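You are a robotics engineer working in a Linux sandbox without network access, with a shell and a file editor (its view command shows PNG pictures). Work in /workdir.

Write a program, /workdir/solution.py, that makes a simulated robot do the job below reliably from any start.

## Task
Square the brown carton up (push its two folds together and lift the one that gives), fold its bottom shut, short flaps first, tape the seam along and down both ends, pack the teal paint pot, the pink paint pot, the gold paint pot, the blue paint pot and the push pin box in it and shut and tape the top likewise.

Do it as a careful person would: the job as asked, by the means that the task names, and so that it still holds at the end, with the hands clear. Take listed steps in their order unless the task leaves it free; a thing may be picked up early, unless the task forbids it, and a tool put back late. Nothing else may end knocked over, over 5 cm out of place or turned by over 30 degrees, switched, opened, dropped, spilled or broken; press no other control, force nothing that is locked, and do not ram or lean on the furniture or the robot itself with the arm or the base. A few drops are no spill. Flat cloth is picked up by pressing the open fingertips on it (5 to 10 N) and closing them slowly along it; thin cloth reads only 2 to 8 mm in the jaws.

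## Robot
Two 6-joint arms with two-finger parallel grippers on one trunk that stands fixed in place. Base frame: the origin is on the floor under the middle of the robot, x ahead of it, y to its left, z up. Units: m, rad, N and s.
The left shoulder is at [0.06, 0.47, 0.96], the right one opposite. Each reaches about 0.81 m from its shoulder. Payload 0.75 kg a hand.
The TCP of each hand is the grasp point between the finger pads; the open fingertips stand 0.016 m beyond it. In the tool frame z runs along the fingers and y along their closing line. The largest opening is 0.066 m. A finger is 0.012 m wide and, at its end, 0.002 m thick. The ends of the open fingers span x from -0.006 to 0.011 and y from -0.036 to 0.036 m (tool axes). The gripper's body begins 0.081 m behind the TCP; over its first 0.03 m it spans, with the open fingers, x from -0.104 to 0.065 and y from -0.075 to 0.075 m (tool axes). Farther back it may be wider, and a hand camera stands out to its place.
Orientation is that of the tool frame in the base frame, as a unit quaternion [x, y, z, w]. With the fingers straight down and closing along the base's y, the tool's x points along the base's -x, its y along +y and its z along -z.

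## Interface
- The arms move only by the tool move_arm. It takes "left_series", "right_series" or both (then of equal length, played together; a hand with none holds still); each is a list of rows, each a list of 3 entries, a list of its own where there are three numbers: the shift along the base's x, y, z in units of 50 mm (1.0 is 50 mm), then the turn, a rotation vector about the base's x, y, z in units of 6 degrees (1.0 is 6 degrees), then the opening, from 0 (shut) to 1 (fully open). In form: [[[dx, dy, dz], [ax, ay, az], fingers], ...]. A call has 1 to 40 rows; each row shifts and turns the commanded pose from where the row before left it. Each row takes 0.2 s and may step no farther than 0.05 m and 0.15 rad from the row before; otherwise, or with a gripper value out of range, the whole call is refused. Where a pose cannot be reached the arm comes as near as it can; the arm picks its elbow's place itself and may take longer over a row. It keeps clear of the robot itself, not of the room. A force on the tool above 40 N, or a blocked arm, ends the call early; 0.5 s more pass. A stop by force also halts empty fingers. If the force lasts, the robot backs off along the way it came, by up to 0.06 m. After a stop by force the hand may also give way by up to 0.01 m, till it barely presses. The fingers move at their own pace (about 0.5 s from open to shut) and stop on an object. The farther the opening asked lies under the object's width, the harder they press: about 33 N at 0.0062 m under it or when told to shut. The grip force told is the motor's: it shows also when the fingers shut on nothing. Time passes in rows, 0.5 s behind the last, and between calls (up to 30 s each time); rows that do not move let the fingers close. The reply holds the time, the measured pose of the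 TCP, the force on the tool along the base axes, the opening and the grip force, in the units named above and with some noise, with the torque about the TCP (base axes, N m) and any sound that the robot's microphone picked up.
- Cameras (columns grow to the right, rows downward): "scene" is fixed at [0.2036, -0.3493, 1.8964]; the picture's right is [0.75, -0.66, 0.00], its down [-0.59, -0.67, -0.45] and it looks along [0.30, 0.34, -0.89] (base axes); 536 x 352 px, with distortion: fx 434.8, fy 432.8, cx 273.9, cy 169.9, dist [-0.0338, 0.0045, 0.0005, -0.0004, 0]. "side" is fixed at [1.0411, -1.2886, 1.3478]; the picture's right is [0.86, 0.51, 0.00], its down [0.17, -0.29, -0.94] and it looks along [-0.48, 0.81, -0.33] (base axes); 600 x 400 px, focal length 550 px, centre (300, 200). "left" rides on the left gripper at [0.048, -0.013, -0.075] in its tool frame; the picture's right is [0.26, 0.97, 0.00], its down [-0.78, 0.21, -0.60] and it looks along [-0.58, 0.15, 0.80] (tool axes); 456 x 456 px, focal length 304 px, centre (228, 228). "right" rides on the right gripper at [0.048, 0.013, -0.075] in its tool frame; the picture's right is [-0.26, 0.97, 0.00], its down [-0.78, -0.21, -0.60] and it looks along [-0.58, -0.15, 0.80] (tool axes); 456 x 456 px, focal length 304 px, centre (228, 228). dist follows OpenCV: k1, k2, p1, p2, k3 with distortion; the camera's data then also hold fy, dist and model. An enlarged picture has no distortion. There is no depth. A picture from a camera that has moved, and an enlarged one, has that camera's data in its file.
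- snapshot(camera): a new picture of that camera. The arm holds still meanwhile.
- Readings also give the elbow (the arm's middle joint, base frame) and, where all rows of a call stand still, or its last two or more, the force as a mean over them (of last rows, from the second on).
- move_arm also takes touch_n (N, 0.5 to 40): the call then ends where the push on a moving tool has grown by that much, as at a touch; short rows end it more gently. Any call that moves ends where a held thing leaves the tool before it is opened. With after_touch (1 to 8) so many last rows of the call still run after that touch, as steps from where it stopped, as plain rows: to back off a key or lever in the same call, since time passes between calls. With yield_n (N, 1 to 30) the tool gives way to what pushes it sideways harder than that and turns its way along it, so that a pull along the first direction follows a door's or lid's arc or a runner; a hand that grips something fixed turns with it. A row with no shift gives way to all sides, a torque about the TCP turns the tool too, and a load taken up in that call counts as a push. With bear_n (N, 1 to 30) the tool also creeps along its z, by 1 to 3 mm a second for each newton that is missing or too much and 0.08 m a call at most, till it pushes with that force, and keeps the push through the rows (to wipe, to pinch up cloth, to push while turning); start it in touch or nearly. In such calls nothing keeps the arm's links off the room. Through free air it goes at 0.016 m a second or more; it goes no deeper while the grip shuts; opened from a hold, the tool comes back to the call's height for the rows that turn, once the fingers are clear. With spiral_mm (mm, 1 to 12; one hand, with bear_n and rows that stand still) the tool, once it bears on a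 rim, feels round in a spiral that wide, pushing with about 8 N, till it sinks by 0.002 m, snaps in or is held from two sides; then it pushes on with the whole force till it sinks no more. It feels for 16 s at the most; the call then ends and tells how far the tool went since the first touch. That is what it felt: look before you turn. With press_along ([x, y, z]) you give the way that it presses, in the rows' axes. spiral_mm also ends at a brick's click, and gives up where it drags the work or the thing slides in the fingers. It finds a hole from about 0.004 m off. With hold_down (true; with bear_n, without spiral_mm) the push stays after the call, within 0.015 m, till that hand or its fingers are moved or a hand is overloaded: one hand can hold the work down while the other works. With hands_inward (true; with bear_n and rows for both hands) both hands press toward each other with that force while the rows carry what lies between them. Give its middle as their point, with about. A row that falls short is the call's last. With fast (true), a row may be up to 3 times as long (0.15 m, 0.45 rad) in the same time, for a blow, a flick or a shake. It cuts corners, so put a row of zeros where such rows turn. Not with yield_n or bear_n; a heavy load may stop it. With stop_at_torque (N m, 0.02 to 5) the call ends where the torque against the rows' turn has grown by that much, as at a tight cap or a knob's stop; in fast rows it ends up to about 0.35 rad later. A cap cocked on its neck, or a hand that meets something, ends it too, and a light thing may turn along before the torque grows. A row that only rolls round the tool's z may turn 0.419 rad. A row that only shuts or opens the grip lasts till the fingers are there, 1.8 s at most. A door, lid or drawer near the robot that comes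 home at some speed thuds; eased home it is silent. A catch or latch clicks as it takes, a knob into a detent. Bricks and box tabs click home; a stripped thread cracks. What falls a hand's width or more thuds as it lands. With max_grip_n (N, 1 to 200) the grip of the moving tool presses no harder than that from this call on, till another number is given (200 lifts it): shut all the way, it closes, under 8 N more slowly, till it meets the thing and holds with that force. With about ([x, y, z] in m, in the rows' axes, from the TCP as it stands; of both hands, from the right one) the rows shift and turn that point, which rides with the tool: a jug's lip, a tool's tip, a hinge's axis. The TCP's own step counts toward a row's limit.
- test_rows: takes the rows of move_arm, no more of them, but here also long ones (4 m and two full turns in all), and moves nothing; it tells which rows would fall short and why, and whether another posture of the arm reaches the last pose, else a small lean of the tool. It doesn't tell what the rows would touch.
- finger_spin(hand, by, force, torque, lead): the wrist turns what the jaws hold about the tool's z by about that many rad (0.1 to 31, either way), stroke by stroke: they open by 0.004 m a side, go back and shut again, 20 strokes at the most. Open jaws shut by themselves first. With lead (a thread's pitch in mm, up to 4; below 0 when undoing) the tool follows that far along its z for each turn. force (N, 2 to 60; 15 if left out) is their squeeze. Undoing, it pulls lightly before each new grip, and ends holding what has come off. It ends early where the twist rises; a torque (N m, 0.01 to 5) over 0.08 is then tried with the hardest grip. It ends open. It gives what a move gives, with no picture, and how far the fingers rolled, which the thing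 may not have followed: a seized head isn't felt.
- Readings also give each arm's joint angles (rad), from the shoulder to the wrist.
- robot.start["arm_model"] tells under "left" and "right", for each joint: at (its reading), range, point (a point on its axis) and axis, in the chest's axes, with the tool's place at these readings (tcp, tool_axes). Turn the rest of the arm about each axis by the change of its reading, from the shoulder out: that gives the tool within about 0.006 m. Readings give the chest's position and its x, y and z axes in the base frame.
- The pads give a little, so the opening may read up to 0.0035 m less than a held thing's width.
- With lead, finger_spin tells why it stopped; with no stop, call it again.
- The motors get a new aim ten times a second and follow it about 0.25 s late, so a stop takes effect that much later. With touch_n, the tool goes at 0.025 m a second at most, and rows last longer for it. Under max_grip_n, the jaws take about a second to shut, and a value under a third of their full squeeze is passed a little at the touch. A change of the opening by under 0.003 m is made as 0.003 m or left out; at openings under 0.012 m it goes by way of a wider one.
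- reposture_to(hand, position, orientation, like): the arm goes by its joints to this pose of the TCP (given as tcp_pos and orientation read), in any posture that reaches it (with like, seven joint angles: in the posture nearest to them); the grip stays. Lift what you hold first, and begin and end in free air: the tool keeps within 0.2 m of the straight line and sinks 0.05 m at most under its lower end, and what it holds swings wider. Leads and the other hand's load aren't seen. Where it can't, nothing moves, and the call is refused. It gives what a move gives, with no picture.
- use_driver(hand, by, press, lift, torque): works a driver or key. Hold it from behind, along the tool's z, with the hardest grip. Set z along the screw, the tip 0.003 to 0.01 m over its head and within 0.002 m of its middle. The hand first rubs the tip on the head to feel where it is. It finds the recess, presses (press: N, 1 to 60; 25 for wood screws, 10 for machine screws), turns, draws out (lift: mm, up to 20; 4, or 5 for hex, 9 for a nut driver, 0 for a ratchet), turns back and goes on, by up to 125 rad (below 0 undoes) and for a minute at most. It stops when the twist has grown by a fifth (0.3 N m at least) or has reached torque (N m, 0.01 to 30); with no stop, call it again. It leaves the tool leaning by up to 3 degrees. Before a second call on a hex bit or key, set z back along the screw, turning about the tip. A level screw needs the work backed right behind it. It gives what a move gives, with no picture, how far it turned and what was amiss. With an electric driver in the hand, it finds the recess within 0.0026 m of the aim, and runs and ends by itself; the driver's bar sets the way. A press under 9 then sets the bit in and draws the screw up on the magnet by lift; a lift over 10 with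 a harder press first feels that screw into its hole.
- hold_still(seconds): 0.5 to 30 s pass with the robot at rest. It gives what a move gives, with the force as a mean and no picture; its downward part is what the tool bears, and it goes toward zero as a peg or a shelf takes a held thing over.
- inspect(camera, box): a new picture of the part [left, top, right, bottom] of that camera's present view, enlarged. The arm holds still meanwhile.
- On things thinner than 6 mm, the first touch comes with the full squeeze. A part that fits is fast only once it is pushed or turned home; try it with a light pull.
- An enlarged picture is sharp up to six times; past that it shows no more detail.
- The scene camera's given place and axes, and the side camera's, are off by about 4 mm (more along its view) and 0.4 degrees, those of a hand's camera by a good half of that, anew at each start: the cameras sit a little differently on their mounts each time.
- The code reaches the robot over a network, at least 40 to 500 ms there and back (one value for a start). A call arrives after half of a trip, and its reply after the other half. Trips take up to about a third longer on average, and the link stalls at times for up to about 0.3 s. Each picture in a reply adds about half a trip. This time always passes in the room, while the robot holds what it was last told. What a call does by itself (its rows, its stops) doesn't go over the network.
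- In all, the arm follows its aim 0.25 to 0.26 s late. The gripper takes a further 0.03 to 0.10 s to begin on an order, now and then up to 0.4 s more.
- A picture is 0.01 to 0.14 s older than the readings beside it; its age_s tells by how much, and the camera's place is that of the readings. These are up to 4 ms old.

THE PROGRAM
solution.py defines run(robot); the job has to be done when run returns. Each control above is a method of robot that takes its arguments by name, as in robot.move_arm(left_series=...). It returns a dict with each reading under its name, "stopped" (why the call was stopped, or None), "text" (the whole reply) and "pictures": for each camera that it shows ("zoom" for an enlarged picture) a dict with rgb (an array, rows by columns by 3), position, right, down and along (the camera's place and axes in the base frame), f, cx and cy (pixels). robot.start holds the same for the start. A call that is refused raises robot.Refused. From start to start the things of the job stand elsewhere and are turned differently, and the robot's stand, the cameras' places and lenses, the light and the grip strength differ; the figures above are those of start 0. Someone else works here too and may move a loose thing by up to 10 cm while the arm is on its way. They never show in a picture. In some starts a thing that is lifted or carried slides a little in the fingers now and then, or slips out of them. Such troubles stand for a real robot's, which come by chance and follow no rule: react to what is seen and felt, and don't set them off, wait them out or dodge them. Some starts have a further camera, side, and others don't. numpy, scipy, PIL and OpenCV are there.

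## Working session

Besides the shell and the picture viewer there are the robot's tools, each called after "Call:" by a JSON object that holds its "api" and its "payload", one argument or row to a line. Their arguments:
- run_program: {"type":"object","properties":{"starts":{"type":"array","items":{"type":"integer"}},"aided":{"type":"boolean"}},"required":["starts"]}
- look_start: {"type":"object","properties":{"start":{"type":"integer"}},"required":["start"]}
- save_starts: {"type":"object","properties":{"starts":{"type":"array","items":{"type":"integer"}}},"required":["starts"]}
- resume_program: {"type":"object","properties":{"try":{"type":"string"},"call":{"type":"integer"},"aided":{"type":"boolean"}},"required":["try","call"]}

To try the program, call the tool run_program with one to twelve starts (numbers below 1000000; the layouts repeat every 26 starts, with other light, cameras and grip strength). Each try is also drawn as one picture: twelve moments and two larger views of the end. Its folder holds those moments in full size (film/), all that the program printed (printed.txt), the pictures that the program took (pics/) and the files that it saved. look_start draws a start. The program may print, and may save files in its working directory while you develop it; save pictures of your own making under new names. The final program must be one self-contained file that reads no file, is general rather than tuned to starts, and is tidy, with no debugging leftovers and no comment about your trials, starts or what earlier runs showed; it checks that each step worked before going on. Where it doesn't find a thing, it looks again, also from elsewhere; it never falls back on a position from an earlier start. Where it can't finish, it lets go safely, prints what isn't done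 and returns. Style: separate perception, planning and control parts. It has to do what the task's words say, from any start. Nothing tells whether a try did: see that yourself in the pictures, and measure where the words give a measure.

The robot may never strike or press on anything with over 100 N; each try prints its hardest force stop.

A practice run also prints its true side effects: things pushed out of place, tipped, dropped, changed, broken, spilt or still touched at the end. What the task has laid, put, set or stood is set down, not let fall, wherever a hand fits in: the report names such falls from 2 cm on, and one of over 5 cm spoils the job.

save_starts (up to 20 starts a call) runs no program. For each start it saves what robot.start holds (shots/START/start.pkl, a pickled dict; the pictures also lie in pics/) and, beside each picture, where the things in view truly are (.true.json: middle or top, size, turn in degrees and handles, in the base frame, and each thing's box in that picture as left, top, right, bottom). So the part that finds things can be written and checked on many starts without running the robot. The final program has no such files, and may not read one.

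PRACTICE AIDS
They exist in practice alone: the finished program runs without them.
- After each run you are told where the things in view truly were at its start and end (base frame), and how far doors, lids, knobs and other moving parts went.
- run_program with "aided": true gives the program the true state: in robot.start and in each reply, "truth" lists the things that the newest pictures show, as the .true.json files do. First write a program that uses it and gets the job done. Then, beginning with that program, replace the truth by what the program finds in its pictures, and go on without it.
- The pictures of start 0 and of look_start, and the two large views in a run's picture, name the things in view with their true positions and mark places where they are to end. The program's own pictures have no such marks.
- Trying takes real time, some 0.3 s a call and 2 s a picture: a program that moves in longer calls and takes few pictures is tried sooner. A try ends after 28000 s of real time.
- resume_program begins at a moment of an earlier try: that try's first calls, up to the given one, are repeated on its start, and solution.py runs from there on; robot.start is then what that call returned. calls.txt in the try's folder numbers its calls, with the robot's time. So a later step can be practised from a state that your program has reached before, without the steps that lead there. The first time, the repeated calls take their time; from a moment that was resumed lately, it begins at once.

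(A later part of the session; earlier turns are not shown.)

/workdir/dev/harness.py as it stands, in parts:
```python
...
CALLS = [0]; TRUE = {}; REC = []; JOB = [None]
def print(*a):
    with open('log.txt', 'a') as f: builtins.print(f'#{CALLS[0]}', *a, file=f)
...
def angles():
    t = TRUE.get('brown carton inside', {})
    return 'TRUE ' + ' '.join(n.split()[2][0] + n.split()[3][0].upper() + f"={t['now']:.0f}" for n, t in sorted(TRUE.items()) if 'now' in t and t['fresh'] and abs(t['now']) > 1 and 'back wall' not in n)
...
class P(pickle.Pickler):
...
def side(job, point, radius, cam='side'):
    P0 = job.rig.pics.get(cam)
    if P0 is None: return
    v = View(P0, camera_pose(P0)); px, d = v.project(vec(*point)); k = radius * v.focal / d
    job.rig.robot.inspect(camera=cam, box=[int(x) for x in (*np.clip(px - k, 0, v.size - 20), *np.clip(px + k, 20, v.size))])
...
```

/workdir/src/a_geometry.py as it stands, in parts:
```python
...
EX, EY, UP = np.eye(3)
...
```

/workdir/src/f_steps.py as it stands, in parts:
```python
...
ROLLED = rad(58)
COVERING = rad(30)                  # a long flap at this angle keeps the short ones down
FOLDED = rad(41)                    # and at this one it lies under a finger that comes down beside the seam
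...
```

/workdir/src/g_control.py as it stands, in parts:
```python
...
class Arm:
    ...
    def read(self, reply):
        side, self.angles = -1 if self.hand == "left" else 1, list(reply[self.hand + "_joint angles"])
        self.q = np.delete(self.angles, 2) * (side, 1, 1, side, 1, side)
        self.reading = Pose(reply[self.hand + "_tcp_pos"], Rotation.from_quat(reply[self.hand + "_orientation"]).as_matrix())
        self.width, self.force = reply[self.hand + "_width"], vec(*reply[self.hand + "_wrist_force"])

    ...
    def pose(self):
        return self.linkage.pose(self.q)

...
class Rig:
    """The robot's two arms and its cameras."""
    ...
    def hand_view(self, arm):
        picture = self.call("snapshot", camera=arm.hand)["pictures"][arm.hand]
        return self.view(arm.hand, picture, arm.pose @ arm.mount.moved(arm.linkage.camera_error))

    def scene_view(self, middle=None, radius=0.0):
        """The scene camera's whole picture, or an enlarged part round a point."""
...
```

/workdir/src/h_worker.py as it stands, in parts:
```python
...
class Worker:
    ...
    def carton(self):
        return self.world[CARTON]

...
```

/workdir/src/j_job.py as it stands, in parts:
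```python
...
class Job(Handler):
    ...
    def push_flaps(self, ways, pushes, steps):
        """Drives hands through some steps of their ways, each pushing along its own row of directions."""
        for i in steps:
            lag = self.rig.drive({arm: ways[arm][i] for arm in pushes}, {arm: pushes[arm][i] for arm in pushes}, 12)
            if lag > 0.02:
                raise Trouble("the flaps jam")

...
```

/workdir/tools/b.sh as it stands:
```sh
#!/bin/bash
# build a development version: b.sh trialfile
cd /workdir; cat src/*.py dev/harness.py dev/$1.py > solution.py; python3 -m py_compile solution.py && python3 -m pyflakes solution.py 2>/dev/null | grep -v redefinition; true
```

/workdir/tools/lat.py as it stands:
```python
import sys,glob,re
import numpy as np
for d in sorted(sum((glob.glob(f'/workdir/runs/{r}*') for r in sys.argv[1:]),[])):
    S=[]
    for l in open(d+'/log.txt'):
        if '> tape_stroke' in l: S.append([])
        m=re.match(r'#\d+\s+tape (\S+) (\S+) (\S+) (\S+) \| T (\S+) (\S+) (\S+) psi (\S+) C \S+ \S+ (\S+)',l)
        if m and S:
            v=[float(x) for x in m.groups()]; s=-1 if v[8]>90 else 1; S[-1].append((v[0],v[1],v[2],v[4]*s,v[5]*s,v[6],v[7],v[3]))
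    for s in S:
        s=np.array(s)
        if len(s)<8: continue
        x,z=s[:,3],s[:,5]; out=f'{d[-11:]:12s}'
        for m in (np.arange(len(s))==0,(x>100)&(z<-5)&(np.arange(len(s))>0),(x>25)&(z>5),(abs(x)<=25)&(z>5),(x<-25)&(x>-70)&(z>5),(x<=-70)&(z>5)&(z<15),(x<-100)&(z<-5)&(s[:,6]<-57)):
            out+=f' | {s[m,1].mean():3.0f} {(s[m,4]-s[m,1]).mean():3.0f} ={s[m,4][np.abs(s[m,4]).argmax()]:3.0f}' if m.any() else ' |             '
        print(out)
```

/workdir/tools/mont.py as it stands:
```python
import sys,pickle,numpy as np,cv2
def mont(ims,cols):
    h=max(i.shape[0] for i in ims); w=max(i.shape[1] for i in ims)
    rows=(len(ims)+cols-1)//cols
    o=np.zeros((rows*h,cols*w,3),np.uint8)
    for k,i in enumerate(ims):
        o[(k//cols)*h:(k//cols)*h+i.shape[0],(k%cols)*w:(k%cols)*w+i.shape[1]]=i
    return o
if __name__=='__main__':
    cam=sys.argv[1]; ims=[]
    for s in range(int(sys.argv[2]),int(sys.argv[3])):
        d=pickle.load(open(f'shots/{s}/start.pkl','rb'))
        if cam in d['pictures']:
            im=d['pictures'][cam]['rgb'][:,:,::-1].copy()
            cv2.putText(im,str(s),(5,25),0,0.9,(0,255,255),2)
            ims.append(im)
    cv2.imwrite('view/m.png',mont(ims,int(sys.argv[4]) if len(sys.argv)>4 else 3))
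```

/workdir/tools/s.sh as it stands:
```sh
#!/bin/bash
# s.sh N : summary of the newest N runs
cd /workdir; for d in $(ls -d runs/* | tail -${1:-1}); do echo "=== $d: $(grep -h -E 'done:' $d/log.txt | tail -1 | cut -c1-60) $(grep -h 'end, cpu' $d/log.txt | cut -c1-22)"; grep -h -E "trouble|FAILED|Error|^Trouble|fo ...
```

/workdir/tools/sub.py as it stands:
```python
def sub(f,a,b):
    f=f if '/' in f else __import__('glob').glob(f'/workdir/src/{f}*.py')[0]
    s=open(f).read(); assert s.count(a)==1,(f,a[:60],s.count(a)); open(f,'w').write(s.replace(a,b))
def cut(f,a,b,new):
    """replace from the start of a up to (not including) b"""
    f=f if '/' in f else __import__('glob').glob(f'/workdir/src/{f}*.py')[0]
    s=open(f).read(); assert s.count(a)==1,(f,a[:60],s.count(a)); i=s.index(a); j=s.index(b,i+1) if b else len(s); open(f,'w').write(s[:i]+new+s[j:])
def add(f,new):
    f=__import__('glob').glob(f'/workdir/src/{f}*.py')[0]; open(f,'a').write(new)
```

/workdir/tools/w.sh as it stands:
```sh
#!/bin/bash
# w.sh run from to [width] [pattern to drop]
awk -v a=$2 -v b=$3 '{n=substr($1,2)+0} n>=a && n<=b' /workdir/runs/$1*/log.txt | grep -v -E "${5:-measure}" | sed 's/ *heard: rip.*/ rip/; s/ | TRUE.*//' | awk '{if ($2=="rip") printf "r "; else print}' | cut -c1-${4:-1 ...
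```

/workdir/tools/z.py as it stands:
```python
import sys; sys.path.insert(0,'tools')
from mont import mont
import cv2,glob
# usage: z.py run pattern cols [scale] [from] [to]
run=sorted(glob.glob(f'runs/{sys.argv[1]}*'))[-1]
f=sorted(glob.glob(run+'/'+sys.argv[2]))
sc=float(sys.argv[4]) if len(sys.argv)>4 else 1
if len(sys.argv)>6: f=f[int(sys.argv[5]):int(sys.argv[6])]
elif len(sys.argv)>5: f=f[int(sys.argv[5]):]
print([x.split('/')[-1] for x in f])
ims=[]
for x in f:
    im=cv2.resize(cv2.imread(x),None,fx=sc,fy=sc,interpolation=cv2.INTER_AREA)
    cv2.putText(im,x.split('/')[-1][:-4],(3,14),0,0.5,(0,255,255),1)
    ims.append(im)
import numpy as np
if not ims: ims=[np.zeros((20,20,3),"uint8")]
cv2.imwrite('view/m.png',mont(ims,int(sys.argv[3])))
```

Call:
{"api": "resume_program", "payload": {
  "try": "128_start1",
  "call": 248,
  "aided": true
}}

```text
start 1: the program ran to its end; ended at 541 s after 35 calls; force stops 0; side effects: none; picture: runs/130_start1/film.png
truly, at the start (base frame, m): brown carton middle [0.448, 0.084, 0.742], turned -84.0 degrees; teal paint pot middle [0.639, 0.237, 0.76], turned -64.0 degrees; brown carton inside top [0.406, 0.079, 0.818], turned -84.0 degrees; pink paint pot middle [0.718, 0.363, 0.76], turned -105.0 degrees; gold paint pot middle [0.565, -0.28, 0.76], turned -73.0 degrees; blue paint pot middle [0.672, -0.277, 0.76], turned -100.0 degrees; push pin box middle [0.477, 0.373, 0.757], turned -91.0 degrees; brown carton left bottom flap middle [0.363, 0.105, 0.748], turned to 0.0 degrees (shut 90.0, open 0.0); brown carton left wall middle [0.445, 0.114, 0.748], turned to 2.0 degrees (shut 90.0, open 0.0); brown carton front bottom flap middle [0.362, 0.075, 0.742], turned to 0.0 degrees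 (shut 90.0, open 0.0); brown carton left top flap middle [0.527, 0.122, 0.748], turned to 0.0 degrees (shut 90.0, open 0.0); brown carton front top flap middle [0.534, 0.092, 0.742], turned to 0.0 degrees (shut 90.0, open 0.0); brown carton back bottom flap middle [0.378, -0.074, 0.751], turned to 0.0 degrees (shut 90.0, open 0.0); brown carton back wall middle [0.464, -0.065, 0.751], turned to 178.0 degrees (shut 90.0, open 0.0)
truly, at the end (base frame, m): brown carton middle [0.391, -0.121, 0.864], turned -28.0 degrees; teal paint pot middle [0.607, 0.35, 0.76], turned -64.0 degrees; brown carton inside top [0.427, -0.054, 0.906], turned -28.0 degrees; pink paint pot middle [0.718, 0.363, 0.76], turned -105.0 degrees; gold paint pot middle [0.565, -0.28, 0.76], turned -73.0 degrees; blue paint pot middle [0.672, -0.277, 0.76], turned -100.0 degrees; push pin box middle [0.477, 0.373, 0.757], turned -91.0 degrees
truly, parts that move: brown carton left bottom flap turns from 90 (shut) to 0 (open) degrees: 0 at the start, -0.5 to 138.6 on the way, 87.7 at the end; brown carton left wall turns from 90 (shut) to 0 (open) degrees: 2 at the start, 2 to 134.8 on the way, 89.2 at the end; brown carton front bottom flap turns from 90 (shut) to 0 (open) degrees: 0 at the start, -0.2 to 90.3 on the way, 53 at the end; brown carton left top flap turns from 90 (shut) to 0 (open) degrees: 0 at the start, -1.3 to 0 on the way, -1.1 at the end; brown carton front top flap turns from 90 (shut) to 0 (open) degrees: 0 at the start, 0 to 4 on the way, 2.1 at the end; brown carton back bottom flap turns from 90 (shut) to 0 (open) degrees: 0 at the start, -2.9 to 90.3 on the way, 48 at the end; brown carton back wall turns from 90 (shut) to 0 (open) degrees: 178 at the start, 45.2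 to 178 on the way, 90.8 at the end; brown carton back top flap turns from 90 (shut) to 0 (open) degrees: 0 at the start, -1 to 1.7 on the way, 0.8 at the end
```

```bash
cd /workdir; tools/s.sh 2 200; grep -h -i "stock" $(ls -d runs/* | tail -2 | sed 's/$/\/log.txt/') | cut -c1-230
```

```text
=== runs/129_start3: #840 done: taping the top cpu 3 #843 end, cpu 18.4 TRU
=== runs/130_start1:  #283 end, cpu 10.0 TRU
#253 trouble with moving the carton: the hands cannot get at the carton's walls
#263 trouble with moving the carton: the hands cannot get at the carton's walls
#273 trouble with moving the carton: the hands cannot get at the carton's walls
#734 STOCK TEST EST corner 89.5 bT=48 bB=89 fT=52 fB=90 lT=85 lB=90 rT=84 rB=90 front 383.0 -117.0 791.0 yaw 147.9 | TRUE  front ([0.377, -0.115, 0.79], 148.0, 90)
#734 > take_stock  | TRUE 
#737 stock EST corner 89.1 bT=46 bB=89 fT=51 fB=90 lT=88 lB=90 rT=88 rB=90 front 383.4 -117.3 791.0 yaw 148.0 | TRUE  front ([0.377, -0.115, 0.79], 148.0, 90)
#737 stock cpu 2
#840 STOCK TEST EST corner 89.5 bT=90 bB=89 fT=90 fB=90 lT=90 lB=90 rT=90 rB=90 front 384.0 -117.7 791.0 yaw 148.0 | TRUE  front ([0.377, -0.115, 0.79], 148.0, 90)
#840 > take_stock  | TRUE 
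#843 stock EST corner 89.4 bT=87 bB=89 fT=86 fB=90 lT=88 lB=90 rT=88 rB=90 front 384.2 -117.8 791.0 yaw 148.1 | TRUE  front ([0.377, -0.115, 0.79], 148.0, 90)
#843 stock cpu 3
#250 STOCK TEST EST corner 89.1 bB=48 fT=2 fB=56 lT=-2 lB=85 rB=87 front 392.4 -116.4 864.7 yaw -27.5 | TRUE  front ([0.391, -0.121, 0.864], -28.0, 90)
#250 > take_stock  | TRUE 
#253 stock EST corner 89.2 bB=46 fT=2 fB=50 lT=-2 lB=88 rB=88 front 392.3 -116.5 864.7 yaw -28.0 | TRUE  front ([0.391, -0.121, 0.864], -28.0, 90)
#253 stock cpu 3
#260 > take_stock  | TRUE 
#263 stock EST corner 89.2 bB=49 fT=2 fB=49 lT=-2 lB=88 rB=88 front 392.4 -116.5 864.7 yaw -28.0 | TRUE  front ([0.391, -0.121, 0.864], -28.0, 90)
#270 > take_stock  | TRUE 
#273 stock EST corner 89.2 bB=49 fT=2 fB=50 lT=-2 lB=88 rB=88 front 392.4 -116.5 864.7 yaw -28.0 | TRUE  front ([0.391, -0.121, 0.864], -28.0, 90)
#280 > take_stock  | TRUE 
#283 stock EST corner 89.2 bB=49 fT=2 fB=50 lT=-2 lB=88 rB=88 front 392.4 -116.5 864.7 yaw -28.0 | TRUE  front ([0.391, -0.121, 0.864], -28.0, 90)
```

```bash
cd /workdir; tools/w.sh 129_start3 675 735 130 'measure' | grep -E "drive|>" | cut -c1-100 | tail -32; python3 tools/lat.py 129_start3; grep -E "redness|tape_holds" runs/129_start3/log.txt | cut -c1-120; python3 tools/z.py 129_start3 'film/*.png' 3 0.9 9 15
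```

```text
#675 > fold_long_flaps 
#688      drive 1.4 [0.0, 3.1] TRUE bB=90 bT=-10 fB=90 fT=-7 lT=91 rB=90 rT=99 rW=89 [0.377, -0.113,
#690 > press_shut right 
#696      drive 2.3 [0.0, 0.0] TRUE bB=90 bT=57 fB=90 fT=-7 lT=87 rB=90 rT=88 rW=89 [0.377, -0.115, 
#697      drive 1.6 [0.0, 0.0] TRUE bB=90 bT=57 fB=90 fT=-5 lT=87 rB=90 rT=88 rW=89 [0.377, -0.115, 
#698      drive 2.0 [0.0, 0.0] TRUE bB=90 bT=57 fB=90 fT=6 lT=87 rB=90 rT=88 rW=89 [0.377, -0.115, 0
#699      drive 1.9 [0.0, 0.0] TRUE bB=90 bT=57 fB=90 fT=18 lT=87 rB=90 rT=88 rW=89 [0.377, -0.115, 
#700      drive 1.7 [0.0, 0.0] TRUE bB=90 bT=57 fB=90 fT=30 lT=87 rB=90 rT=88 rW=89 [0.378, -0.114, 
#701      drive 1.7 [0.0, 0.0] TRUE bB=90 bT=57 fT=42 lT=87 lW=89 rB=90 rT=88 rW=89 [0.378, -0.114, 
#702      drive 0.9 [0.0, 0.0] TRUE bT=57 fB=90 fT=53 lT=88 lW=89 rB=90 rT=88 rW=89 [0.378, -0.114, 
#703      drive 1.4 [0.0, 0.0] TRUE bT=57 fB=90 fT=64 lT=88 lW=89 rB=90 rT=88 rW=89 [0.378, -0.114, 
#705      drive 2.8 [0.8, 2.2] TRUE bT=57 fB=90 fT=74 lT=89 lW=89 rB=90 rT=88 rW=89 [0.38, -0.113, 0
#707      drive 0.2 [1.2, 3.9] TRUE bT=57 fB=90 fT=90 lT=90 lW=89 rB=90 rT=90 rW=89 [0.378, -0.115, 
#710 > press_shut left
#717      drive 0.2 [0.0, 12.0] TRUE bT=32 fB=90 fT=90 lB=90 lT=90 lW=89 rT=90 rW=89 [0.377, -0.115,
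#718      drive 2.4 [0.0, 12.0] TRUE bT=32 fB=90 fT=90 lB=90 lT=90 lW=89 rT=90 rW=89 [0.377, -0.115,
#721      drive 0.8 [2.7, 12.0] TRUE bT=43 fB=90 fT=90 lB=90 lT=90 lW=89 rT=90 rW=89 [0.377, -0.115,
#722      drive 3.3 [2.7, 12.0] TRUE bT=52 fB=90 fT=90 lB=90 lT=90 lW=89 rT=90 rW=89 [0.377, -0.115,
#724      drive 0.3 [3.9, 12.0] TRUE bB=90 bT=68 fB=90 fT=90 lT=90 lW=89 rT=90 rW=89 [0.377, -0.115,
#725      drive 1.2 [3.9, 12.0] TRUE bB=90 bT=78 fB=90 fT=90 lT=90 lW=89 rT=90 rW=89 [0.377, -0.115,
#726      drive 0.9 [3.9, 12.0] TRUE bB=90 bT=90 fB=90 fT=90 lT=90 lW=89 rT=90 rW=89 [0.377, -0.115,
#734 > take_stock 
/129_start3  |   0   4 =  4 |   0   2 =  4 |   1  -1 =  4 |   1  -3 = -4 |   0  -3 = -4 |   0  -4 = -4 |   1  -2 = -7
#833    redness 1.9 1.9 1.9 1.9 1.9 1.9 1.9 1.9 1.9 1.9 1.4 1.4 1.4 1.4 1.4 1.4
#835    redness 1.9 2.0 1.9 1.9 1.9 1.9 1.9 1.9 1.9 1.9 1.9 1.9 2.0 2.0 1.9 1.9
#835 tape_holds left True
#837    redness 1.9 1.9 2.0 2.0 1.9 1.9 1.9 1.9 1.9 2.0 2.5 2.2 2.1 2.0 2.0 2.0
#839    redness 1.6 1.7 1.7 1.7 1.8 1.8 1.8 1.8 1.9 1.9 1.8 1.8 1.8 1.8 1.8 1.8
#839 tape_holds right True
['09_1120s.png', '10_1383s.png', '11_1602s.png']
```

View /workdir/view/m.png

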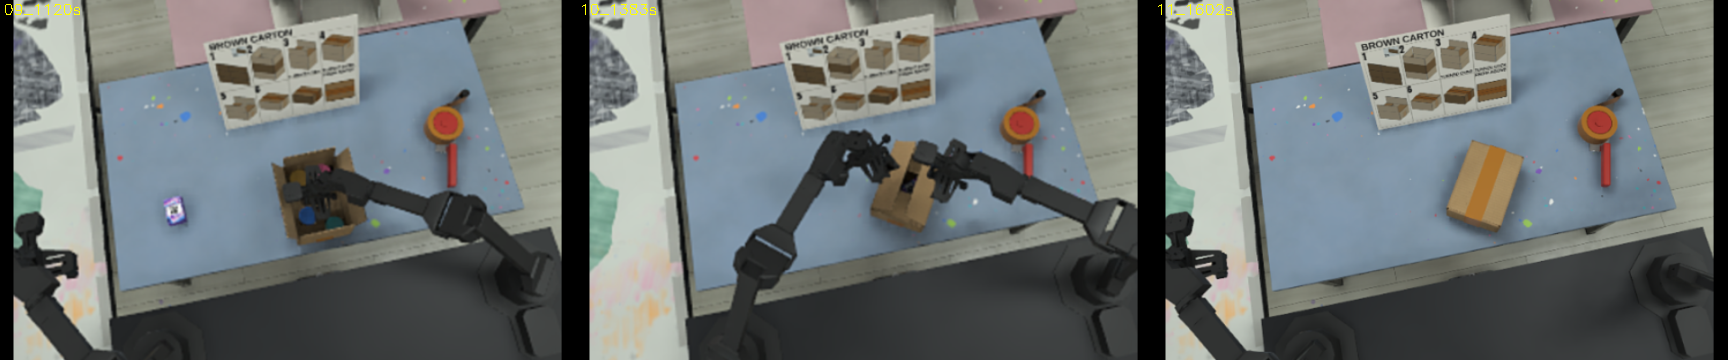

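```bash
cd /workdir; grep -h " drive " runs/12[089]_start*/log.txt | awk '{print $3}' | sort -n | tail -12 | tr '\n' ' '; grep -h " drive " runs/12[089]_start*/log.txt | awk '$3>8' | cut -c1-140 | head; PYTHONPATH=tools python3 - <<'E'
from sub import *
sub('f','COVERING = rad(30) ','COVERING = rad(25) ')
E
python3 - <<'E'
s=open('/workdir/dev/harness.py').read()
s+='''_drive = Rig.drive
def _drive2(s, *a):
    r = _drive(s, *a); job = JOB[0]
    if r > .009 and sys._getframe(1).f_code.co_name == 'push_flaps':
        print('LAG pictures', angles())
        for a_ in job.arms: s.hand_view(a_)
        s.scene_view(job.carton.pose.p, .12); side(job, job.carton.pose.p + UP * .07, .12)
        with open(f'lag_{CALLS[0]}.pkl', 'wb') as f: P(f).dump((job, TRUE))
    return r
Rig.drive = _drive2
'''
open('/workdir/dev/harness.py','w').write(s)
E
```

```text
5.1 5.1 5.1 5.1 5.2 5.5 5.5 5.7 6.2 6.3 9.9 19.4 #712      drive 9.9 [0.4, 12.0] TRUE bT=57 fB=90 fT=66 lT=88 lW=89 rB=90 rT=88 rW=89 [0.373, -0.115, 0.79]
#713      drive 19.4 [0.4, 12.0] TRUE bT=58 fB=90 fT=67 lT=88 lW=89 rB=90 rT=88 rW=89 [0.374, -0.115, 0.79]
```

```bash
cd /workdir; PYTHONPATH=tools python3 - <<'E'
from sub import *
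sub('j','            if lag > 0.02:','            if lag > 0.009:')
E
tools/b.sh all
```

```text
(no output)
```

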